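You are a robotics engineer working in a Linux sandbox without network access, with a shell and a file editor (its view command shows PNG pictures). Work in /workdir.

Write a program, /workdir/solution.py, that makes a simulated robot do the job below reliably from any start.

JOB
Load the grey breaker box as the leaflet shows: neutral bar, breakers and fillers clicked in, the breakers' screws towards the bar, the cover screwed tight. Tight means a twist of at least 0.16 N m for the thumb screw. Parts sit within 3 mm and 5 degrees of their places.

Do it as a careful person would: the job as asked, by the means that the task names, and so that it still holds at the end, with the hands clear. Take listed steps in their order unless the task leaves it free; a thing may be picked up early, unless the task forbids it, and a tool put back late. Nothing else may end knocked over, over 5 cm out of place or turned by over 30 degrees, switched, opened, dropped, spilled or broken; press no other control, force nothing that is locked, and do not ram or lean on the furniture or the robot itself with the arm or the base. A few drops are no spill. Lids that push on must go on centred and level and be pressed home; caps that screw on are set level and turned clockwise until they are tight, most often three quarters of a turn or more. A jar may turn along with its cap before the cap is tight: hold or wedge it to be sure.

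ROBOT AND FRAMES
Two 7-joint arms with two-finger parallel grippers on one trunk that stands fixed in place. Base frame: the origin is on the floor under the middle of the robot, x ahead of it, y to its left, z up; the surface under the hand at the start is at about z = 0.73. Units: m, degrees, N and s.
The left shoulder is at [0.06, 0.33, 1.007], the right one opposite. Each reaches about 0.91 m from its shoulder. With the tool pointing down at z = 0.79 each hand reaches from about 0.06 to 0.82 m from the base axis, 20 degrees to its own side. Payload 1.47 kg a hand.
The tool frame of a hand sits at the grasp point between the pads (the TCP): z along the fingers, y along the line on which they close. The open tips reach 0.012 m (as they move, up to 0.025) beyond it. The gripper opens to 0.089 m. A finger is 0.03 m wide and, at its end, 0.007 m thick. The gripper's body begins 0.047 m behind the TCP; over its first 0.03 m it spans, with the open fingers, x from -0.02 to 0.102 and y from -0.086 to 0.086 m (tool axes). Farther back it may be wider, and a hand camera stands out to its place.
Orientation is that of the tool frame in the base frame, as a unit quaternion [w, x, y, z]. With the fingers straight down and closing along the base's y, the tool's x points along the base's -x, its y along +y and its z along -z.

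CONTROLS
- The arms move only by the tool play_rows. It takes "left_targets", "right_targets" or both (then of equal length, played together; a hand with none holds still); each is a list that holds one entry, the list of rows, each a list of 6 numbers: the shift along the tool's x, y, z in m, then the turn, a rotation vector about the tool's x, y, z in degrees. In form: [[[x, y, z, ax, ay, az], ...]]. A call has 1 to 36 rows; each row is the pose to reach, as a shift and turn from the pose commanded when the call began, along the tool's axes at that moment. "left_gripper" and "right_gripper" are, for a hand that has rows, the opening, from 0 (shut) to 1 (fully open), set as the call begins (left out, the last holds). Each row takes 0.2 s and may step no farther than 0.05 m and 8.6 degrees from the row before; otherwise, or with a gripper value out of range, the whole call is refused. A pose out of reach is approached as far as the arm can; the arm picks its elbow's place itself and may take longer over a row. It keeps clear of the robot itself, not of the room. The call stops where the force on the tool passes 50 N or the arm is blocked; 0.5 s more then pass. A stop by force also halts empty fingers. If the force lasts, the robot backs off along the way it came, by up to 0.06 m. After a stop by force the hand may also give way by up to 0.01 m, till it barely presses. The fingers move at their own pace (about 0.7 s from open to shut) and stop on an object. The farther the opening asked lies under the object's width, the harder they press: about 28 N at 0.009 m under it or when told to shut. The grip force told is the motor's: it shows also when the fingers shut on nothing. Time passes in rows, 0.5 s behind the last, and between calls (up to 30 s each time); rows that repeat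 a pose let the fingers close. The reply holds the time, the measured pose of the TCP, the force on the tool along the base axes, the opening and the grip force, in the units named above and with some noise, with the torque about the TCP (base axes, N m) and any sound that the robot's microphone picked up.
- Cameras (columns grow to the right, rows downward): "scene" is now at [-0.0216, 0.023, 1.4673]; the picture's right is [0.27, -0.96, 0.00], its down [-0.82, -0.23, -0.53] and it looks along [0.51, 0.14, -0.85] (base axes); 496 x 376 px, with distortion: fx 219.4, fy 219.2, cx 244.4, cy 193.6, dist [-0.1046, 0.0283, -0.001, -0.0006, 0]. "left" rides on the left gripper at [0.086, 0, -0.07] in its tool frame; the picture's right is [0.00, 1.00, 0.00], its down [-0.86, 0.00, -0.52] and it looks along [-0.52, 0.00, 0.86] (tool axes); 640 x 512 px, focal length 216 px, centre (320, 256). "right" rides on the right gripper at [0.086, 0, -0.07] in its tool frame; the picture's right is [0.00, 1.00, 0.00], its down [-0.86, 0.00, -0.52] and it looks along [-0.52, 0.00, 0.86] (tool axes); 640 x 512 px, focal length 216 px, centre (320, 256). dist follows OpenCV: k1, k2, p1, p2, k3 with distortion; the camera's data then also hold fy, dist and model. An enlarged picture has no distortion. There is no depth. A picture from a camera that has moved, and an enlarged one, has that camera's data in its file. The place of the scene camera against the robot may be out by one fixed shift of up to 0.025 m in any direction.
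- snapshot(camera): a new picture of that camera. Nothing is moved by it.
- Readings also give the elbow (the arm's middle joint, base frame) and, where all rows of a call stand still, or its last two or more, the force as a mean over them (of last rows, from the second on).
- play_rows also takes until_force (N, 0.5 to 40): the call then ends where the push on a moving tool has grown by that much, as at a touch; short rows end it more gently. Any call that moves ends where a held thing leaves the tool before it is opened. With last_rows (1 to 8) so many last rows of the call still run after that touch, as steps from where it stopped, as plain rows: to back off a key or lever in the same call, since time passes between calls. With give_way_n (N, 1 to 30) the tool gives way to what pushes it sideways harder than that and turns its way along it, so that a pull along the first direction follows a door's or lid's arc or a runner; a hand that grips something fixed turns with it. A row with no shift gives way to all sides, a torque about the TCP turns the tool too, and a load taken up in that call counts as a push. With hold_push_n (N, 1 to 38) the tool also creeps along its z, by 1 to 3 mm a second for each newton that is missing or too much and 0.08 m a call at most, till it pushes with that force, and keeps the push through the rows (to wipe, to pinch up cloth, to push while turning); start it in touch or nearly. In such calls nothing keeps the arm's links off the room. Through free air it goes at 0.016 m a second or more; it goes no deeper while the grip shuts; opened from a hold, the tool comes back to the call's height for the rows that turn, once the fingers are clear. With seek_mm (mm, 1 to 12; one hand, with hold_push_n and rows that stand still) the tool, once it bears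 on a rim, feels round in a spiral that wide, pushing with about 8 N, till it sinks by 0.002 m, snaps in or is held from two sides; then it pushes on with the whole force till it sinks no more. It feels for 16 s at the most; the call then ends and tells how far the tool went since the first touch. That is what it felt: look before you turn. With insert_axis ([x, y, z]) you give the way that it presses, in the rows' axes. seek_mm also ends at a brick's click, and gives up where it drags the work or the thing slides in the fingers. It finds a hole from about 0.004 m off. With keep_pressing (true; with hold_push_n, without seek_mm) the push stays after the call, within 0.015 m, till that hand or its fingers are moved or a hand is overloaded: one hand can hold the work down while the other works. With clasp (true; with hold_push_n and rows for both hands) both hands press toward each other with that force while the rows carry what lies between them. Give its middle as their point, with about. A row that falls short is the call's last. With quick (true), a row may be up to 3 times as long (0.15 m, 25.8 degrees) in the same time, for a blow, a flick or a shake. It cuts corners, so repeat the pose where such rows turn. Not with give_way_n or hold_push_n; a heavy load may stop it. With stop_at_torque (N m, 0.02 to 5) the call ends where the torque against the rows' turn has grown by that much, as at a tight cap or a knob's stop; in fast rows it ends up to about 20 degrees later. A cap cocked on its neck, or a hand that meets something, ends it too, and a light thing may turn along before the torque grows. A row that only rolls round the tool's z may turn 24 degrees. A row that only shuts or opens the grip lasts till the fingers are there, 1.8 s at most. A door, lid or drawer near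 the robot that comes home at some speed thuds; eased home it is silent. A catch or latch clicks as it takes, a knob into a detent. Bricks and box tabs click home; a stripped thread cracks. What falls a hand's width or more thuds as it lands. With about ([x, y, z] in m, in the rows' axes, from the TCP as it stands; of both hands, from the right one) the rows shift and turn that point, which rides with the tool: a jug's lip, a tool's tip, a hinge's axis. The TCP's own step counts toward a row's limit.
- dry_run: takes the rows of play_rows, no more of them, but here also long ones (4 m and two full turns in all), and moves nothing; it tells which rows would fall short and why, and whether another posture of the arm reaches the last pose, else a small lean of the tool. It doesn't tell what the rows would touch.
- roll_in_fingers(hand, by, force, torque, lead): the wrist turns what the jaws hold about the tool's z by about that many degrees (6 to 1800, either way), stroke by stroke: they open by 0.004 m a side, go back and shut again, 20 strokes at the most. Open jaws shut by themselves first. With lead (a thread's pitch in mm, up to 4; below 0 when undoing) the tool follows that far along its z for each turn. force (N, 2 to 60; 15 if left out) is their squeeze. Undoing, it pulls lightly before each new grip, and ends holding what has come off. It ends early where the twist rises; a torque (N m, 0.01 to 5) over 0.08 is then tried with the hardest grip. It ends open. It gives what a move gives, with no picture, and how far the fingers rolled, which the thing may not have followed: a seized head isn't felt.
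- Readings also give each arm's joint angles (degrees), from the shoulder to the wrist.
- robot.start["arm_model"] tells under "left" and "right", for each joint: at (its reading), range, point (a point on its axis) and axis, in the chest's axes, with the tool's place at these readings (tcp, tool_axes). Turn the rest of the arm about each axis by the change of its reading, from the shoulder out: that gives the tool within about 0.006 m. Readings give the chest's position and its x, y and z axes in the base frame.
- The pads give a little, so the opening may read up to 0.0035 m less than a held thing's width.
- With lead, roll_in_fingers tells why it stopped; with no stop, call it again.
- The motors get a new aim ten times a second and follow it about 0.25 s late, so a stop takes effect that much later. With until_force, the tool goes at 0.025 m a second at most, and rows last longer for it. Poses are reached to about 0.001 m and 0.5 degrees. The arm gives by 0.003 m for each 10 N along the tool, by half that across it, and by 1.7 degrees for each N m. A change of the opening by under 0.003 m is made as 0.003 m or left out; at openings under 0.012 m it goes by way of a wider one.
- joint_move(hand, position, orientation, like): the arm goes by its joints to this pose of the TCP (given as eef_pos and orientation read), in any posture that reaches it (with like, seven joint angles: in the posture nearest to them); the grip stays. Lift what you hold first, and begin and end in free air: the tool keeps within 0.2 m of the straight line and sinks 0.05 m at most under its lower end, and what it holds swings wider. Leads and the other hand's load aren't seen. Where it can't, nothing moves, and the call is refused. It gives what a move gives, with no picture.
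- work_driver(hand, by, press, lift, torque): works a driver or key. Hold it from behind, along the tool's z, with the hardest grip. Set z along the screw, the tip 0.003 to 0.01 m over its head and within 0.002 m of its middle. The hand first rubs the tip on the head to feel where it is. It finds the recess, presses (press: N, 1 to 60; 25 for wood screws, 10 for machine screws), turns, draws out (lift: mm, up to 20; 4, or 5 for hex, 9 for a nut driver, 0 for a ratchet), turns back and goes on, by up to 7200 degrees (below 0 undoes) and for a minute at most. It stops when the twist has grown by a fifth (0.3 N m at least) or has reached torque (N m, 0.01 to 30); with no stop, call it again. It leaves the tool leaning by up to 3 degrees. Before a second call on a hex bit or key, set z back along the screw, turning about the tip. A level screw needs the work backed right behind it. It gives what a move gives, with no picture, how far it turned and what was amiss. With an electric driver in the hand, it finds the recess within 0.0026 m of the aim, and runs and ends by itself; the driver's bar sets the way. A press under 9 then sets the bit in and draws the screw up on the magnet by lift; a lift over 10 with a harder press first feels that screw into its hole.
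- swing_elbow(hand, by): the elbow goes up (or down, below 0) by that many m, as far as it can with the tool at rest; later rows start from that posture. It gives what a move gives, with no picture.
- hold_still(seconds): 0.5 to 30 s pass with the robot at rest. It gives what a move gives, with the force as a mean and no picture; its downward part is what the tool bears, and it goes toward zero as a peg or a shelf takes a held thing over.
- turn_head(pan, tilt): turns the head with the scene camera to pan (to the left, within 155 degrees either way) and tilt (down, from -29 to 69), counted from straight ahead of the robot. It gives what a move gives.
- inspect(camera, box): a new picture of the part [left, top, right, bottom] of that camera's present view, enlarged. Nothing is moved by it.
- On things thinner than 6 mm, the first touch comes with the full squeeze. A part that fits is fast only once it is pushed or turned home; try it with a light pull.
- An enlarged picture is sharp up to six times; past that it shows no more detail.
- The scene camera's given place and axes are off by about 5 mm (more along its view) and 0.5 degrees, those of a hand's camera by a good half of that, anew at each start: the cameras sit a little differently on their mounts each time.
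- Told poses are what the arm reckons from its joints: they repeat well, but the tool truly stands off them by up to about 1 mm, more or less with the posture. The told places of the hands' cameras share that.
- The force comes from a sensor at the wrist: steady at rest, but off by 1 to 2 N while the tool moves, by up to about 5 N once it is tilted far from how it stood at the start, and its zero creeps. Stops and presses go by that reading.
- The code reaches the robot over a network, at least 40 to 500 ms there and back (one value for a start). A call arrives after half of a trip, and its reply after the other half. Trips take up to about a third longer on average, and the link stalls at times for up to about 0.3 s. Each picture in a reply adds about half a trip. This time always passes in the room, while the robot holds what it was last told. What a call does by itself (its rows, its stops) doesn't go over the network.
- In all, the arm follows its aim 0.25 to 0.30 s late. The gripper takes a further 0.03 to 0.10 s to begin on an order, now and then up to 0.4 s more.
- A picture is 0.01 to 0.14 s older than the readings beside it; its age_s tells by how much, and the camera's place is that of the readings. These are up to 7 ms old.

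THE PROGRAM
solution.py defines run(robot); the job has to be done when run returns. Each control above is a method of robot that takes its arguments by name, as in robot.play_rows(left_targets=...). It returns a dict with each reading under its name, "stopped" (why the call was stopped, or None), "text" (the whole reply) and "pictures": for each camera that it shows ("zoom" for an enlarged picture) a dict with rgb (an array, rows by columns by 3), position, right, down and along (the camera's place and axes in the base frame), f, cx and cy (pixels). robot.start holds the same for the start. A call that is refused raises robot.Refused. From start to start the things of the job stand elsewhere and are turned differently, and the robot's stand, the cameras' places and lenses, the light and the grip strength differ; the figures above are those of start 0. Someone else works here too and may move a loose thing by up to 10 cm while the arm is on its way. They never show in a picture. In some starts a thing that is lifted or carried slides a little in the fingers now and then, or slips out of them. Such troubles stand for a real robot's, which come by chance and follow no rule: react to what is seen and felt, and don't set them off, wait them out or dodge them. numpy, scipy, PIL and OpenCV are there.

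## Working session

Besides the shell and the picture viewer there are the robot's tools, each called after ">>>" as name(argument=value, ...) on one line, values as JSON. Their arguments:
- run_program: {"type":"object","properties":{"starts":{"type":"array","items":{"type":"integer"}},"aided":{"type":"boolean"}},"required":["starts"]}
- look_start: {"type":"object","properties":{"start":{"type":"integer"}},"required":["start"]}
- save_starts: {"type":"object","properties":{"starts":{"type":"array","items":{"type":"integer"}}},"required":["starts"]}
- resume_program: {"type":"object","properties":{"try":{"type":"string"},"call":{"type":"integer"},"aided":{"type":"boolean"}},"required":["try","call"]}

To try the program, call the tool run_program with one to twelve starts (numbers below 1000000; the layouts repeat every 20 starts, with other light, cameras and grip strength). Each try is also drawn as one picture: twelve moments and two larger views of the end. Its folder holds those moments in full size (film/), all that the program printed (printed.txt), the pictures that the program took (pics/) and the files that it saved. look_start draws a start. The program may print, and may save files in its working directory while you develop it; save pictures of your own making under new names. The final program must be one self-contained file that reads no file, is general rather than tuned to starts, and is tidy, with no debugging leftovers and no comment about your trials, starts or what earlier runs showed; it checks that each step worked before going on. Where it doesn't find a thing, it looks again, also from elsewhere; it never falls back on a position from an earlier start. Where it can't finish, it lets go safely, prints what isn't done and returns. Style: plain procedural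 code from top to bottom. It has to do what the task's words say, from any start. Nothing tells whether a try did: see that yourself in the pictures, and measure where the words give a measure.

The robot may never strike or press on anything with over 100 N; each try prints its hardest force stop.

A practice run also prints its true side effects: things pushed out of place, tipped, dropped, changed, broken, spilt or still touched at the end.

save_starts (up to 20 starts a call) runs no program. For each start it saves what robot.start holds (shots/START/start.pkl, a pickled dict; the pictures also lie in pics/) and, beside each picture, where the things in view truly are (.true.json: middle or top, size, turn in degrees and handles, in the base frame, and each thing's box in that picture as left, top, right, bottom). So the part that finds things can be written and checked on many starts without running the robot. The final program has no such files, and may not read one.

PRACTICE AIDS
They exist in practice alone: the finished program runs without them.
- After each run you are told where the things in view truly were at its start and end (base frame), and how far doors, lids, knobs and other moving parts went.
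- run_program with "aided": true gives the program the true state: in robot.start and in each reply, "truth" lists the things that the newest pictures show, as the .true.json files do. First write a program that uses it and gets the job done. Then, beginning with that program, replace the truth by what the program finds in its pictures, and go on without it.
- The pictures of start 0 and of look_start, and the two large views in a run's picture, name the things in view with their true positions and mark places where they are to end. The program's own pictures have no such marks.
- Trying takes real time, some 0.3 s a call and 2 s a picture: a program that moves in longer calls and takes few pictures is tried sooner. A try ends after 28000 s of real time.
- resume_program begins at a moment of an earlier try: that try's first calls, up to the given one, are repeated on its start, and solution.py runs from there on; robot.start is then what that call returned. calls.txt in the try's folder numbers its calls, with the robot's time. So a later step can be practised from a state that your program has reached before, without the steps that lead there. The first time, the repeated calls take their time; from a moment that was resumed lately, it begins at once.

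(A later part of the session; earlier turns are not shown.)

```bash
cd /workdir; cat src/j_travel.py src/k_handling.py
```

```text
# ---------------------------------------------------------------- getting about

PARKED_JOINTS = (-20, -31, -10, 140, -6, 71, -27)


def least_gaps(world, hand, poses):
    """The clearance of the hand and of what it holds at each pose."""
    poses, (own, other) = np.array(poses), hand_shapes(world)[::int(SIDE[hand])]
    scene = fixtures(world) + shapes_of(world, small_loose(world) + in_state(world, OTHER[hand])) + [other]
    riders = [(own[0], poses)] + [(SHAPES[thing["kind"]], poses @ inverse(thing["grip"]))
                                  for thing in in_state(world, hand)]
    return np.min([clearance(form, places, scene, 0.015) for form, places in riders], 0)


def within_reach(world, hand, poses):
    rows = rows_for(tool(world, hand), poses[::-(len(poses) // 30 + 1)][::-1])
    return "every row is in reach" in act(world, "dry_run", **{f"{hand}_targets": rows})["text"]


def check_hold(world, hand):
    for thing in in_state(world, hand):
        if reading(world, hand, "grip_width") < thing["width"] - 0.005:
            thing.update(pose=pose_of(world, thing), state="lost")
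            raise Mishap(f"the {thing['kind']} has slipped out of the {hand} hand")


def go(world, hand, poses, **options):
    """Follows the poses; being stopped on the way is a mishap."""
    reply = follow(world, {hand: poses}, rest=3, **options)
    check_hold(world, hand)
    if reply["stopped"]:
        raise Mishap(f"the {hand} hand was stopped: {reply['stopped']}")


def go_straight(world, hand, goal, **options):
    go(world, hand, way(tool(world, hand), goal), **options)


def find_way(world, hand, goal, onward=()):
    """Takes the hand to the goal, clear of all things, if it can go on to the onward poses from there."""
    start, roll = tool(world, hand), roll_to(world, hand, goal)
    least = min(0.012, least_gaps(world, hand, [start, goal]).min() - 0.002)
    for level in (0.0, 0.92, 0.96, 1.01):
        up, over = (shift(z=max(level - pose[2, 3], 0)) @ pose for pose in (start, goal))
        legs = [(start, up, 0.0), (up, over, roll), (over, goal, 0.0)]
        if least_gaps(world, hand, [pose for leg in legs for pose in way(*leg, 0.018)]).min() < least:
            continue
        poses = [pose for leg in legs if not np.array_equal(*leg[:2]) for pose in way(*leg)] or [goal]
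        if within_reach(world, hand, poses + [pose for leg in zip([goal, *onward], onward) for pose in way(*leg)]):
            go(world, hand, poses)
            distance, angle = apart(tool(world, hand), goal)
            return distance < 0.008 and angle < 3
    return False


def park(world, hand):
    """Takes the hand out of the way, and the arm to the posture with its elbow up."""
    goal = hovering(0.33, SIDE[hand] * 0.5, 1.0, 180)
    if apart(tool(world, hand), goal)[0] > 0.02 and not find_way(world, hand, goal):
        go_straight(world, hand, shift(z=max(0.99 - tool(world, hand)[2, 3], 0)) @ tool(world, hand))
    if np.abs(reading(world, hand, "joint angles") - PARKED_JOINTS).max() > 25:
        act(world, "joint_move", hand=hand, position=goal[:3, 3].tolist(), like=list(PARKED_JOINTS),
            orientation=Rotation.from_matrix(goal[:3, :3]).as_quat(scalar_first=True).tolist())
        check_hold(world, hand)


def travel(world, hand, goal, onward=()):
    """Takes the hand to the goal; by way of its parking place if the arm is twisted or finds no way."""
    if abs(reading(world, hand, "joint angles")[2]) < 70 and find_way(world, hand, goal, onward):
        return
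    park(world, hand)
    if not find_way(world, hand, goal, onward):
        world["barred"][hand].append(goal)
        raise Mishap(f"the {hand} hand finds no way to its goal")


def force_on(world, hand):
    return reading(world, hand, "contact_force")


def push_step(world, hand, idle, depth):
    """Lowers the tool's aim by depth, and gives way to the force from the side."""
    x, y, _ = 0.0003 * (force_on(world, hand) - idle)
    follow(world, {hand: [shift(*np.multiply((x, y, -depth), share)) @ tool(world, hand) for share in (0.5, 1)]}, 1)


def ease_off(world, hand, idle):
    """Raises the tool's aim until it bears no more than the idle force."""
    for _ in range(5):
        excess = (force_on(world, hand) - idle)[2]
        if excess < 2:
            break
        push_step(world, hand, idle, -0.00045 * excess)


def lower_to_touch(world, hand, goal):
    """Lowers the tool gently to a little under the goal. Gives how far above it the tool was stopped."""
    move(world, {hand: shift(z=-0.005) @ goal}, step=0.0015, until_force=4)
    check_hold(world, hand)
    return tool(world, hand)[2, 3] - goal[2, 3]


# ---------------------------------------------------------------- looking for the things

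def sweep(world, stops):
    """Takes a picture with each empty hand at each stop, given as poses for the left hand and the right."""
    hands, views = [hand for hand in HANDS if not in_state(world, hand)], []
    for poses in stops:
        move(world, {hand: poses[HANDS.index(hand)] for hand in hands}, rest=3)
        views += [look(world, hand) for hand in hands]
    return views


def levelled(pose, height):
    return shift(*pose[:2, 3], height) @ turn("z", heading(pose))


def locate_large(world, thing, views):
    pose, match = find_large(thing["kind"], views, fittings_of(world, thing))
    if match > 0.25:
        thing.update(pose=pose, state="loose")


def locate_small(world, views):
    lost = [thing for thing in in_state(world, "lost") if thing["kind"] in MAIN_CLASS]
    if lost:
        for kind, pose in find_loose([thing["kind"] for thing in lost], views, scene_of(world)):
            thing = next(thing for thing in in_state(world, "lost") if thing["kind"] == kind)
            thing.update(pose=right_way_round(kind, pose, views, scene_of(world), 0.0), state="loose", studied=False)


def calibrate(world, views):
    things = [thing for thing in in_state(world, "loose") if abs(thing["pose"][2, :3]).max() > 0.9999]
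    scene = shapes_of(world, things) + scene_of(world, *things)
    world["mounts"], poses = fit_mounts(scene, len(things), views)
    for thing, pose in zip(things, poses):
        thing["pose"] = pose


def survey(world):
    """Finds the housing, the cover and the board, how the cameras sit, and then the small things."""
    housing, cover, views = world["housing"], world["cover"], []
    for ahead in (0.0, 0.07, -0.08):
        views += sweep(world, [[shift(x=ahead) @ pose for pose in stop] for stop in first_stops()])
        for thing in (housing, cover):
            locate_large(world, thing, views)
        if housing["state"] == cover["state"] == "loose":
            break
    else:
        raise Mishap("the housing and the cover are not both to be seen")
    world["board"] = levelled(cover["pose"], BOARD_Z)
    views += sweep(world, board_stops(world["board"]))
    calibrate(world, views)
    world["board"] = board = levelled(cover["pose"], BOARD_Z)
    locate_small(world, views)
    calibrate(world, views)
    back = carry(inverse(board) @ housing["pose"], SHAPES["housing"]["corners"])[:, 1].max()
    world["leaflet"] = board @ shift(y=max(back, 0.12), z=-0.012) @ turn("x", -27)
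    near = carry(board, (0.33, -0.14, 0.0))
    world["meeting"] = np.array([np.clip(near[0], 0.36, 0.48), 0.02, 0.93])


def note_missing(world, views, things):
    """Marks those things as lost that the views do not show where they were. Tells whether there are any."""
    missing = [thing for thing in things
               if not seen_there(SHAPES[thing["kind"]], thing["pose"], views, scene_of(world, thing))]
    for thing in missing:
        thing["state"] = "lost"
    return bool(missing)


def search(world):
    """Looks over the board again, from more and more sides, until no thing is missing."""
    for hand in HANDS:
        park(world, hand)
    views = []
    for stops in (board_stops(world["board"]), first_stops()):
        views += sweep(world, stops)
        note_missing(world, views, in_state(world, "loose"))
        for thing in in_state(world, "lost"):
            if thing["kind"] not in MAIN_CLASS:
                locate_large(world, thing, views)
        locate_small(world, views)
        if not in_state(world, "lost"):
            break
    world["searched"] = True


def close_up(world, hand, thing, more=0.015):
    return look(world, hand, middle_of(world, thing), SHAPES[thing["kind"]]["radius"] + more)


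def check_place(world, thing, views):
    """Brings the pose of a thing that lies loose up to date."""
    start, prior, fittings = thing["pose"], RESTING, fittings_of(world, thing)
    scene = scene_of(world, thing, *(in_state(world, "seated") if fittings else ()))
    if thing["kind"] not in MAIN_CLASS:
        start, prior = levelled(start, BOARD_Z if thing is world["housing"] else start[2, 3]), ABOUT_RESTING
    pose, match = fit(SHAPES[thing["kind"]], start, views, scene, prior, fittings=fittings)
    if match < 0.4:
        thing["state"] = "lost"
        raise Mishap(f"the {thing['kind']} is not where it was")
    thing["pose"] = right_way_round(thing["kind"], pose, views, scene, 0.6)


def check_grip(world, thing, views):
    """Finds how a held thing sits in the fingers: it may have slid along the pads or turned between them."""
    form, scene, own = SHAPES[thing["kind"]], scene_of(world, thing), tool(world, thing["state"])

    def best_fit(play, slips, reaches):
        starts = [own @ shift(x, 0, z) @ turn("y", angle) @ inverse(thing["grip"]) for x, z, angle in slips]
        return max((fit(form, start, views, scene, stiffness(*play, own[:3, :3]), reaches) for start in starts),
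                   key=lambda found: found[1])

    play = ((0.6, 0.5, 10), (0.3, 0.5, 0.3)) if thing["kind"] == "screw" else ((1.5, 0.7, 10), (0.3, 3, 0.3))
    pose, match = best_fit(play, [(0, z, 0) for z in (0, 0.005, 0.01)], (4, 3, 2, 1.5))
    if match < 0.62:
        slips = [(x, z, angle) for x, z in ((0, 0), (0, 0.008), (0.008, 0), (-0.008, 0))
                 for angle in (-24, -12, 0, 12, 24)]
        other, better = best_fit(((10, 1, 10), (0.5, 20, 0.5)), slips, (6, 3, 1.5))
        if better > match + 0.15:
            pose, match = other, better
    if match > 0.35:
        if thing["kind"] in BREAKERS:
            pose = right_way_round(thing["kind"], pose, views, scene, 0.5)
        thing["grip"] = inverse(pose) @ own


def study_bar(world, bar):
    """Looks at the bar from both sides to tell on which of them its screws are."""
    middle, views = middle_of(world, bar), []
    hand = min(HANDS, key=lambda hand: np.linalg.norm(SHOULDERS[hand] - middle))
    park(world, OTHER[hand])
    set_fingers(world, {hand: FULL_WIDTH})
    for side in (90, -90):
        stops = np.array([hovering(*middle[:2], 0.88, heading(bar["pose"]) + side + aside) for aside in (0, -35, 35)])
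        travel(world, hand, stops[np.argmin(strain(world, hand, stops))])
        views.append(close_up(world, hand, bar))
    check_place(world, bar, views)
    bar.update(pose=right_way_round("bar", bar["pose"], views, scene_of(world, bar), 0.0), studied=True)


# ---------------------------------------------------------------- taking, passing on and setting down

def same_place(thing, first, second):
    distance, angle = apart(first, second, SHAPES[thing["kind"]]["middle"])
    return distance < 0.004 and angle < 5


def let_go(world, hand, back=0.08):
    """Opens the fingers a little and draws the hand back along them."""
    for thing in in_state(world, hand):
        thing.update(pose=pose_of(world, thing), state="loose")
    set_fingers(world, {hand: opened(reading(world, hand, "grip_width"))})
    go_straight(world, hand, tool(world, hand) @ shift(z=-back))


def close_in(world, hand, thing, index):
    """Goes in from the backed-off pose and grips the thing by that grasp."""
    grasp, width, _, seats = (column[index] for column in grasps(thing["kind"]))
    goal = pose_of(world, thing) @ grasp
    move(world, {hand: backed_off(goal)}, rest=0)
    move(world, {hand: goal}, rest=3, until_force=6)
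    if 0.0007 < apart(tool(world, hand), goal)[0] < 0.003:
        move(world, {hand: goal})
    if apart(tool(world, hand), goal)[0] < 0.003:
        set_fingers(world, {hand: 0.0})
        if -0.004 < reading(world, hand, "grip_width") - width < 0.003:
            thing.update(state=hand, grip=grasp, width=width, seats=seats)
            return
        set_fingers(world, {hand: opened(width)})
    move(world, {hand: backed_off(tool(world, hand))})
    if thing["state"] == "loose":
        thing["state"] = "lost"
    raise Mishap(f"the {hand} hand missed the {thing['kind']}")


def take(world, hand, thing, index):
    """Grips a loose thing after a fresh look. Tells whether it did; not so if the thing lies otherwise than planned."""
    grasp, width = (column[index] for column in grasps(thing["kind"])[:2])
    planned = thing["pose"]
    park(world, OTHER[hand])
    set_fingers(world, {hand: opened(width)})
    travel(world, hand, backed_off(planned @ grasp), [planned @ grasp])
    wide = look(world, hand)
    check_place(world, thing, [close_up(world, hand, thing) if thing["kind"] in MAIN_CLASS else wide])
    about = [other for other in in_state(world, "loose") if other is not thing
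             and np.linalg.norm(middle_of(world, other) - (planned @ grasp)[:3, 3]) < 0.2]
    if note_missing(world, [wide], about):
        raise Mishap("the things round about have been moved")
    if not same_place(thing, planned, thing["pose"]):
        return False
    close_in(world, hand, thing, index)
    return True


def comes_free(world, hand):
    """Raises the tool a little, gently. If what it holds is caught, it goes back."""
    start = tool(world, hand)
    stopped = move(world, {hand: shift(z=0.008) @ start}, step=0.0015, rest=1, until_force=7)["stopped"]
    check_hold(world, hand)
    if stopped:
        move(world, {hand: start})
    return not stopped


def lift(world, thing):
    """Lifts a thing just gripped, unless it is caught. A screw is first turned off any thread."""
    hand = thing["state"]
    if thing["kind"] == "screw" and thing["seats"]:
        go_straight(world, hand, tool(world, hand) @ turn("z", -45))
    if not comes_free(world, hand):
        let_go(world, hand)
        raise Mishap(f"the {thing['kind']} is caught")
    go_straight(world, hand, shift(z=0.077) @ tool(world, hand))


def hand_over(world, thing, index):
    """Passes a held thing to the other hand, unless a look shows that it sits otherwise than planned."""
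    giver, taker = thing["state"], OTHER[thing["state"]]
    grasp, width = (column[index] for column in grasps(thing["kind"])[:2])
    planned = meeting_poses(world, giver, thing["grip"], grasp[None])[0]
    park(world, taker)
    set_fingers(world, {taker: opened(width)})
    travel(world, giver, planned @ thing["grip"])
    travel(world, taker, backed_off(planned @ grasp), [planned @ grasp])
    act(world, "hold_still", seconds=0.5)
    check_hold(world, giver)
    check_grip(world, thing, [close_up(world, hand, thing) for hand in HANDS])
    if same_place(thing, planned, pose_of(world, thing)):
        close_in(world, taker, thing, index)
        let_go(world, giver, 0.1)
        check_hold(world, taker)


def fetch(world, thing, goals, seating, depth=0):
    """Gets a thing into a hand that can put it at one of the goals. Gives that goal."""
    for _ in range(8):
        if thing["kind"] == "bar" and thing["state"] == "loose" and not thing["studied"]:
            study_bar(world, thing)
        _, steps, goal = plan(world, thing, goals, seating)
        if not steps and depth < 2:
            make_way(world, thing, goals, seating, depth + 1)
        elif not steps:
            break
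        elif thing["state"] == "loose":
            hand, index = steps[0]
            if take(world, hand, thing, index):
                lift(world, thing)
        elif len(steps) > 1:
            hand_over(world, thing, steps[1][1])
        else:
            park(world, OTHER[thing["state"]])
            return goal
    raise Mishap(f"no way is found to bring the {thing['kind']} to its place")


def aside_goals(world, thing, reserved=()):
    lies = resting_poses(thing["kind"])[1:3] if thing["kind"] == "screw" else resting_poses(thing["kind"])[:3]
    if thing["state"] == "loose":
        lies = [max(resting_poses(thing["kind"]), key=lambda lie: lie[2, :3] @ thing["pose"][2, :3])]
        reserved = [*reserved, (SHAPES[thing["kind"]], thing["pose"])]
    return free_places(world, thing, [turn("z", yaw) @ lie for lie in lies for yaw in range(0, 360, 45)], reserved)


def make_way(world, thing, goals, seating, depth):
    """Where a thing cannot be brought to its goals, moves a neighbour that is in the way, or else the thing."""
    if thing["state"] == "loose":
        distances = [(np.linalg.norm(middle_of(world, other) - middle_of(world, thing)), other)
                     for other in small_loose(world) if other is not thing and other["kind"] != "screw"]
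        near = [other for distance, other in sorted(distances, key=lambda pair: pair[0]) if distance < 0.14]
        for ignored in [[other] for other in near] + [near] * bool(near):
            if plan(world, thing, goals, seating, ignored)[1]:
                for other in ignored:
                    if plan(world, other, aside_goals(world, other), False)[1]:
                        return set_down(world, other, aside_goals(world, other), depth)
    set_down(world, thing, aside_goals(world, thing), depth)


def set_down(world, thing, goals, depth=0):
    """Brings a thing to one of the goals and leaves it there."""
    if not goals:
        raise Mishap(f"there is no room for the {thing['kind']}")
    goal = fetch(world, thing, goals, False, depth)
    hand = thing["state"]
    travel(world, hand, shift(z=0.085) @ goal @ thing["grip"], [goal @ thing["grip"]])
    if thing["kind"] in MAIN_CLASS:
        check_grip(world, thing, [close_up(world, hand, thing)])
    idle = force_on(world, hand)
    go_straight(world, hand, shift(z=0.075) @ goal @ thing["grip"])
    move(world, {hand: shift(z=0.008) @ goal @ thing["grip"]}, until_force=6)
    height = lower_to_touch(world, hand, goal @ thing["grip"])
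    ease_off(world, hand, idle)
    if height > 0.006:
        go_straight(world, hand, shift(z=0.08) @ tool(world, hand))
        raise Mishap(f"something lies where the {thing['kind']} was to go")
    let_go(world, hand)
    thing["pose"] = goal
```

```bash
cd /workdir; cat src/c_contours.py src/e_motion.py src/f_looking.py src/h_world.py
```

```text
# ---------------------------------------------------------------- fitting shapes to pictures

CHROMA_WEIGHT = np.array([1.0, 1.6, 1.6])
STEPS = np.arange(-14, 15)


def colour_features(rgb):
    logs = np.log(np.maximum(rgb, 0) + 6.0)
    return np.stack([logs.mean(-1), logs[..., 0] - logs[..., 1], logs[..., 2] - logs[..., 1]], -1)


def pixels(view, points):
    """Columns and rows (array indices) of points of the base frame, and their depths."""
    local = (points - view["camera"][:3, 3]) @ view["camera"][:3, :3]
    depth = np.maximum(local[..., 2], 1e-6)
    return local[..., :2] * (view["f"] / depth)[..., None] + view["centre"], local[..., 2]


def in_picture(view, spots, depth, margin=3):
    rows, columns = view["rgb"].shape[:2]
    return ((depth > 0.02) & (spots > margin).all(-1)
            & (spots[..., 0] < columns - 1 - margin) & (spots[..., 1] < rows - 1 - margin))


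def first_hits(scene, origin, directions):
    """For each ray the index of the thing that it meets first (-1: none), the solid, its colour and how far."""
    nearest = np.full(len(directions), np.inf)
    things, solids = np.full(len(directions), -1), np.zeros(len(directions), int)
    colours = np.full(len(directions), COLOUR_INDEX["wood"])
    for index, (form, pose) in enumerate(scene):
        middle = carry(pose, form["middle"]) - origin
        near = np.flatnonzero(middle @ middle - (directions @ middle) ** 2 < form["radius"] ** 2)
        if not len(near):
            continue
        normals = form["planes"][..., :3].astype(np.float32)
        height = (normals @ carry(inverse(pose), origin) + form["planes"][..., 3]).astype(np.float32)
        slope = np.tensordot((directions[near] @ pose[:3, :3]).astype(np.float32), normals, (1, 2))
        crossing = -height / np.where(slope == 0, 1e-12, slope)
        entries = np.where(slope < 0, crossing, -np.inf)
        enter = entries.max(2)
        enter[(enter > np.where(slope >= 0, crossing, np.inf).min(2)) | (enter < 0.012)] = np.inf
        closer = enter.min(1) < nearest[near]
        rays, which = near[closer], enter.argmin(1)[closer]
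        nearest[rays], things[rays], solids[rays] = enter.min(1)[closer], index, which
        colours[rays] = form["colours"][which]
        if form is SHAPES["bar"]:
            # Bright metal: the faces that do not look up mirror the board.
            upward = normals[which, entries[closer, which].argmax(1)] @ pose[2, :3] > 0.6
            colours[rays[~upward]] = COLOUR_INDEX["board"]
    return things, solids, colours, nearest


def outline(form, pose, view, scene):
    """The points on the thing's edges where the picture must change colour.

    Gives the points and their outward normals in the base frame, the change of colour to be
    expected across each, and the solids that they lie on.
    """
    origin = view["camera"][:3, 3]
    points, tangents, first, second = np.moveaxis(form["samples"], 1, 0)
    sight = carry(inverse(pose), origin) - points
    facing = 1 * ((first * sight).sum(1) > 0) + 1 * ((second * sight).sum(1) > 0)
    edge = facing > 0 if form is SHAPES["bar"] else facing == 1
    normals = unit(np.cross(sight, tangents))
    seen = np.where(((first * sight).sum(1) > 0) & ((facing == 1) | ((first - second) @ pose[2, :3] > 0)), 1, -1)
    inward = np.where(facing == 1, -(normals * (first + second)).sum(1), seen * (normals * (first - second)).sum(1))
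    normals *= -np.sign(inward)[:, None]
    points, normals = carry(pose, points), normals @ pose[:3, :3].T
    chosen = np.flatnonzero(edge & in_picture(view, *pixels(view, points)))
    points, normals, owners = points[chosen], normals[chosen], form["owners"][chosen]
    if not len(chosen):
        return points, normals, normals, owners
    rays = np.vstack([unit(points + side * MM * normals - origin) for side in (-0.3, 0.3, 1.5)])
    hits = first_hits([(form, pose)] + scene + view["hands"], origin, rays)
    things, solids, colours, _ = (np.reshape(found, (3, -1)) for found in hits)
    change = (COLOUR_TABLE[colours[1]] - COLOUR_TABLE[colours[0]]) * CHROMA_WEIGHT
    keep = ((things[0] == 0) & (solids[0] == owners) & (np.linalg.norm(change, axis=1) > 0.45)
            & (colours[1] == colours[2]) & (colours[1] != COLOUR_INDEX["hand"]))
    return points[keep], normals[keep], unit(change[keep]), owners[keep]


def probe(form, pose, view, scene, reach):
    """Looks across the outline, up to reach either way, for the expected changes of colour."""
    points, normals, change, owners = outline(form, pose, view, scene)
    if not len(points):
        return None
    spots, depth = pixels(view, points)
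    step = np.maximum(reach / 11, 0.45 * depth / view["f"])
    across = pixels(view, points + normals * step[:, None])[0] - spots
    along = across[:, ::-1] * (1, -1)
    level = int(np.clip(np.round(np.log2(np.median(np.linalg.norm(across, axis=1)))), 0, 3))
    if level not in view["blurred"]:
        view["blurred"][level] = cv2.GaussianBlur(view["rgb"].astype(np.uint16) * 64, (0, 0), 0.7 * 2 ** level)
    profile = 0.0
    for aside in (-1.5, 0.0, 1.5):
        grid = (spots + aside * along)[:, None] + STEPS[:, None] * across[:, None]
        profile += cv2.remap(view["blurred"][level], grid.astype(np.float32), None, cv2.INTER_LINEAR,
                             borderMode=cv2.BORDER_REPLICATE) / (3 * 64)
    features = colour_features(profile) * CHROMA_WEIGHT
    strength = np.einsum("nkc,nc->nk", features[:, 6:] - features[:, :-6], change)
    slope = np.linalg.norm(profile[:, 4:-2] - profile[:, 2:-4], axis=2)
    before, middle, after = slope[:, :-2], slope[:, 1:-1], slope[:, 2:]
    peak = (middle > before) & (middle >= after)
    place = STEPS[4:-4] + 0.5 * (before - after) / np.minimum(before - 2 * middle + after, -1e-6)
    sharpness = middle / np.maximum(slope.max(1, keepdims=True), 1e-6)
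    return {"points": points, "normals": normals, "owners": owners, "pixel": depth / view["f"],
            "offsets": np.where(peak, place, 0) * step[:, None], "view": view,
            "strengths": np.where(peak, np.clip(strength[:, 1:-1] / 0.35, 0, 1) ** 2 * sharpness, 0)}


def settle(probes, levers, prior, pull, reach):
    """The small step that best lays the outlines on the edges found.

    levers tell how far each outline point moves outward for each unknown. prior is the
    stiffness that holds the step to pull. Gives the step and how well each point is matched.
    """
    offsets = np.vstack([p["offsets"] for p in probes])
    strengths = np.vstack([p["strengths"] for p in probes])
    floor = np.maximum(0.35 * MM, 0.55 * np.concatenate([p["pixel"] for p in probes]))
    step = np.zeros(levers.shape[1])
    for width in reach * np.array([0.7, 0.7, 0.5, 0.5, 0.35, 0.35, 0.25, 0.25]):
        sigma = np.maximum(width, floor)
        misses = offsets - (levers @ step)[:, None]
        merits = strengths * np.exp(-0.5 * (misses / sigma[:, None]) ** 2)
        best = np.arange(len(merits)), merits.argmax(1)
        weights = merits[best] / (merits[best] + 0.15) / (3 * sigma) ** 2
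        step += np.linalg.solve(levers.T @ (levers * weights[:, None]) + prior,
                                levers.T @ (weights * misses[best]) + prior @ (pull - step))
    misses = offsets - (levers @ step)[:, None]
    return step, (np.sqrt(strengths) * np.exp(-0.5 * (misses / (1.6 * floor[:, None])) ** 2)).max(1)


def motion_levers(found, pivot):
    return np.hstack([found["normals"], np.cross(found["points"] - pivot, found["normals"])])


def stiffness(shifts, turns, axes=np.eye(3)):
    """A prior from the play (mm and degrees) that is expected along and about the given axes."""
    blocks = np.kron(np.eye(2), axes)
    return blocks @ np.diag(np.r_[np.multiply(shifts, MM), np.radians(turns)] ** -2.0) @ blocks.T


RESTING = stiffness((30, 30, 0.05), (0.02, 0.02, 30))
ABOUT_RESTING = stiffness((30, 30, 0.7), (0.15, 0.15, 30))
LOOSE = stiffness((30, 30, 30), (30, 30, 30))


def fit(form, pose, views, scene, prior, reaches=(6, 3, 1.5), fittings=()):
    """Refines a pose. Gives it with the share of the outline that is matched (0 if out of sight).

    fittings are the (shape, pose) pairs that ride on the thing, in its own frame.
    """
    start, matched = pose, np.zeros(1)
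    if form is SHAPES["screw"]:
        prior = prior + stiffness([np.inf] * 3, (np.inf, np.inf, 0.01), pose[:3, :3])
    for reach in np.multiply(reaches, MM):
        parts = [(form, pose)] + [(part, pose @ seat) for part, seat in fittings]
        probes = [found for index, part in enumerate(parts) for view in views
                  if (found := probe(*part, view, parts[:index] + parts[index + 1:] + scene, reach))]
        if sum(len(found["points"]) for found in probes) < 12:
            return start, 0.0
        pivot = carry(pose, form["middle"])
        step, matched = settle(probes, np.vstack([motion_levers(found, pivot) for found in probes]),
                               prior, step_between(pose, start, form["middle"]), reach)
        pose = nudged(pose, step, pivot)
    return pose, float(matched.mean())


def seen_there(form, pose, views, scene):
    """Whether the views bear the pose out; so they do if they show too little of the thing."""
    points = sum(len(outline(form, pose, view, scene)[0]) for view in views)
    return points < 40 or fit(form, pose, views, scene, stiffness((2, 2, 0.5), (0.2, 0.2, 2)), (3, 1.5))[1] > 0.33


def fit_mounts(scene, free, views, reaches=(9, 6, 4, 2.5, 1.5)):
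    """Finds how the cameras sit on the hands, together with the poses of the first free things of the scene."""
    start, scene = scene, list(scene)
    mounts = {hand: np.eye(4) for hand in HANDS}
    prior = block_diag(*[stiffness((6, 6, 12), (0.6, 0.6, 0.6))] * 2, *[RESTING] * free)
    for reach in np.multiply(reaches, MM):
        probes, levers = [], []
        pivots = [carry(pose, form["middle"]) for form, pose in scene[:free]]
        for view in views:
            view["camera"] = camera = view["told"] @ mounts[view["hand"]]
            for index, pivot in enumerate(pivots):
                found = probe(*scene[index], view, scene[:index] + scene[index + 1:], reach)
                if found:
                    lever = np.zeros((len(found["points"]), 2 + free, 6))
                    lever[:, 2 + index] = motion_levers(found, pivot)
                    lever[:, HANDS.index(view["hand"])] = (-motion_levers(found, camera[:3, 3])
                                                           @ np.kron(np.eye(2), camera[:3, :3]))
                    probes.append(found)
                    levers.append(lever.reshape(len(lever), -1))
        pull = [step_between(mounts[hand], np.eye(4), np.zeros(3)) for hand in HANDS]
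        pull += [step_between(pose, first, form["middle"]) for (form, pose), (_, first) in zip(scene[:free], start)]
        steps = settle(probes, np.vstack(levers), prior, np.concatenate(pull), reach)[0].reshape(-1, 6)
        for hand, step in zip(HANDS, steps):
            mounts[hand] = mounts[hand] @ nudged(np.eye(4), step, np.zeros(3))
        for index, pivot in enumerate(pivots):
            scene[index] = scene[index][0], nudged(scene[index][1], steps[2 + index], pivot)
    for view in views:
        view["camera"] = view["told"] @ mounts[view["hand"]]
    return mounts, [pose for _, pose in scene[:free]]


# ---------------------------------------------------------------- moving the arms

SHOULDERS = {"left": np.array([0.06, 0.33, 1.007]), "right": np.array([0.06, -0.33, 1.007])}
FULL_WIDTH = 0.0888


def act(world, control, **arguments):
    reply = getattr(world["robot"], control)(**arguments)
    world["readings"].update(reply)
    heard = reply["text"].partition("heard:")[2].partition("\n")[0]
    world["snaps"] += heard.count("snap")
    world["pops"] += heard.count("pop")
    return reply


def reading(world, hand, name):
    return np.array(world["readings"][f"{hand}_{name}"])


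def tool(world, hand):
    axes = Rotation.from_quat(reading(world, hand, "orientation"), scalar_first=True).as_matrix()
    return frame(axes, reading(world, hand, "eef_pos"))


def wrist_state(hand, poses):
    """About how far the arm is stretched (m) and how its last joint stands (degrees) at these poses."""
    axis = poses[..., :3, 2]
    out = poses[..., :3, 3] - 0.247 * axis - SHOULDERS[hand]
    across = unit(out - (out * axis).sum(-1, keepdims=True) * axis)
    roll = np.arctan2((across * poses[..., :3, 1]).sum(-1), (across * poses[..., :3, 0]).sum(-1))
    return np.linalg.norm(out - 0.076 * across, axis=-1), (SIDE[hand] * np.degrees(roll) + 185) % 360 - 180


def leaning(direction):
    """The least turn that takes the downward direction to this one."""
    axis = np.cross((0.0, 0.0, -1.0), direction)
    return Rotation.from_rotvec(unit(axis) * np.arctan2(np.linalg.norm(axis), -direction[2])).as_matrix()


def way(start, goal, roll=0.0, step=0.045):
    """Poses along the straight line; the tool rolls the way round that comes nearest to roll."""
    swings = [leaning(pose[:3, 2]) for pose in (start, goal)]
    first, last = (heading(swing.T @ pose[:3, :3] @ DOWN[:3, :3]) for swing, pose in zip(swings, (start, goal)))
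    roll += (last - first - roll + 180) % 360 - 180
    swing = rotation_vector(swings[0].T @ swings[1])
    count = int(np.ceil(max(np.linalg.norm(goal[:3, 3] - start[:3, 3]) / step,
                            np.hypot(1.3 * np.degrees(np.linalg.norm(swing)), roll) / 7.5, 1)))
    return [frame(swings[0] @ Rotation.from_rotvec(share * swing).as_matrix(),
                  start[:3, 3] + share * (goal[:3, 3] - start[:3, 3])) @ turn("z", first + share * roll) @ DOWN
            for share in np.arange(1, count + 1) / count]


def roll_to(world, hand, goal):
    """About how far the tool must roll to reach the goal within the range of its last joint."""
    return SIDE[hand] * (wrist_state(hand, goal)[1] - reading(world, hand, "joint angles")[6])


def rows_for(start, poses):
    steps = inverse(start) @ np.array(poses)
    return [np.hstack([steps[:, :3, 3], np.degrees(rotation_vector(steps[:, :3, :3]))]).round(5).tolist()]


def follow(world, ways, rest=2, **options):
    """Plays the poses given for one hand or both, with some rows of rest. Gives the last reply."""
    length = max(len(poses) for poses in ways.values()) + rest
    ways = {hand: poses + poses[-1:] * (length - len(poses)) for hand, poses in ways.items()}
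    for part in np.array_split(np.arange(length), (length + 21) // 22):
        rows = {f"{hand}_targets": rows_for(tool(world, hand), poses[part[0]:part[-1] + 1])
                for hand, poses in ways.items()}
        reply = act(world, "play_rows", **rows, **options)
        if reply["stopped"]:
            break
    return reply


def move(world, goals, step=0.045, **options):
    """Moves one hand or both straight to their goals."""
    return follow(world, {hand: way(tool(world, hand), goal, roll_to(world, hand, goal), step)
                          for hand, goal in goals.items()}, **options)


def set_fingers(world, widths):
    orders = {f"{hand}_gripper": float(np.clip(width / FULL_WIDTH, 0, 1)) for hand, width in widths.items()}
    return act(world, "play_rows", **{f"{hand}_targets": [[[0.0] * 6] * 3] for hand in widths}, **orders)


# ---------------------------------------------------------------- taking pictures

CAMERA = frame([[0.0, -0.856, -0.517], [1.0, 0.0, 0.0], [0.0, -0.517, 0.856]], (0.086, 0.0, -0.070))


def hand_shapes(world):
    return [(gripper_shape(round(reading(world, hand, "grip_width") / MM)), tool(world, hand)) for hand in HANDS]


def look(world, hand, target=None, radius=0.0):
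    """A picture from the hand's camera; with a target, enlarged to the ball of that radius about it."""
    if target is None:
        picture = act(world, "snapshot", camera=hand)["pictures"][hand]
    else:
        lens = {"camera": tool(world, hand) @ CAMERA @ world["mounts"][hand], "f": world["focus"][hand],
                "centre": np.array([320.0, 256.0])}
        spot, depth = pixels(lens, np.asarray(target))
        half = np.clip(1.3 * radius * lens["f"] * (1 + ((spot - lens["centre"]) ** 2).sum() / lens["f"] ** 2) ** 0.7
                       / max(depth, 0.02), 55, 315) * np.array([1.0, 0.8])
        corner = np.clip(spot - half, 0, 2 * (lens["centre"] - half))
        box = [int(edge) for edge in np.r_[corner, corner + 2 * half]]
        picture = act(world, "inspect", camera=hand, box=box)["pictures"]["zoom"]
    axes = Rotation.from_matrix(np.c_[picture["right"], picture["down"], picture["along"]]).as_matrix()
    told = frame(axes, picture["position"])
    return {"rgb": np.asarray(picture["rgb"]), "hand": hand, "told": told, "camera": told @ world["mounts"][hand],
            "f": picture["f"], "centre": np.array([picture["cx"], picture["cy"]]) - 0.5, "blurred": {},
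            "hands": hand_shapes(world)}


def hovering(x, y, z, yaw, tip=0.0):
    """The tool pointing down at a point, its camera toward the robot at yaw 0; tip lifts the camera's gaze."""
    return shift(x, y, z) @ turn("z", yaw) @ turn("y", tip) @ DOWN


def first_stops():
    return [(hovering(0.52, left, 0.99, 270, 10), hovering(0.52, right, 0.99, 90, 10))
            for left, right in ((0.16, -0.34), (0.34, -0.17), (0.54, 0.0))]


def board_stops(board):
    """Stops that show the near half of the board from two more sides."""
    def over(along, back, z, yaw, tip):
        x, y, _ = carry(board, (along, back, 0.0))
        return hovering(min(x, 0.56), y, z, yaw, tip)
    pairs = (-0.08, 0.36), (0.10, 0.54), (0.28, 0.72)
    return ([(over(left, -0.17, 0.95, 180, 12), over(right, -0.17, 0.95, 180, 12)) for left, right in pairs]
            + [(over(left, -0.10, 0.95, 90, 8), over(right, -0.10, 0.95, 270, 8))
               for left, right in ((0.20, 0.70), (0.02, 0.52), (-0.16, 0.34))])


# ---------------------------------------------------------------- what is known about the things

def new_thing(kind, pose=None):
    """state is "loose", "lost", "seated" (in or on the housing) or the hand that holds it."""
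    return {"kind": kind, "pose": pose, "state": "lost" if pose is None else "loose"}


def pose_of(world, thing):
    if thing["state"] in HANDS:
        return tool(world, thing["state"]) @ inverse(thing["grip"])
    return world["housing"]["pose"] @ thing["seat"] if thing["state"] == "seated" else thing["pose"]


def middle_of(world, thing):
    return carry(pose_of(world, thing), SHAPES[thing["kind"]]["middle"])


def in_state(world, *states):
    return [thing for thing in world["things"] if thing["state"] in states]


def shapes_of(world, things, *without):
    return [(SHAPES[thing["kind"]], pose_of(world, thing)) for thing in things
            if thing["state"] != "lost" and not any(thing is other for other in without)]


def scene_of(world, *without):
    """The board and all things whose place is known, as (shape, pose) pairs."""
    return [(SHAPES["board"], world["board"])] + shapes_of(world, world["things"], *without)


def fittings_of(world, thing):
    return [(SHAPES[part["kind"]], part["seat"]) for part in in_state(world, "seated") if thing is world["housing"]]


def small_loose(world):
    return [thing for thing in in_state(world, "loose") if thing["kind"] in MAIN_CLASS]


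def fixtures(world, *without):
    """What the hands must keep clear of, but for the small loose things."""
    large = [thing for thing in in_state(world, "loose") if thing["kind"] not in MAIN_CLASS]
    return ([(GROUND, world["board"]), (SHAPES["board"], world["board"]), (LEAFLET, world["leaflet"])]
            + shapes_of(world, large + in_state(world, "seated"), *without))
```

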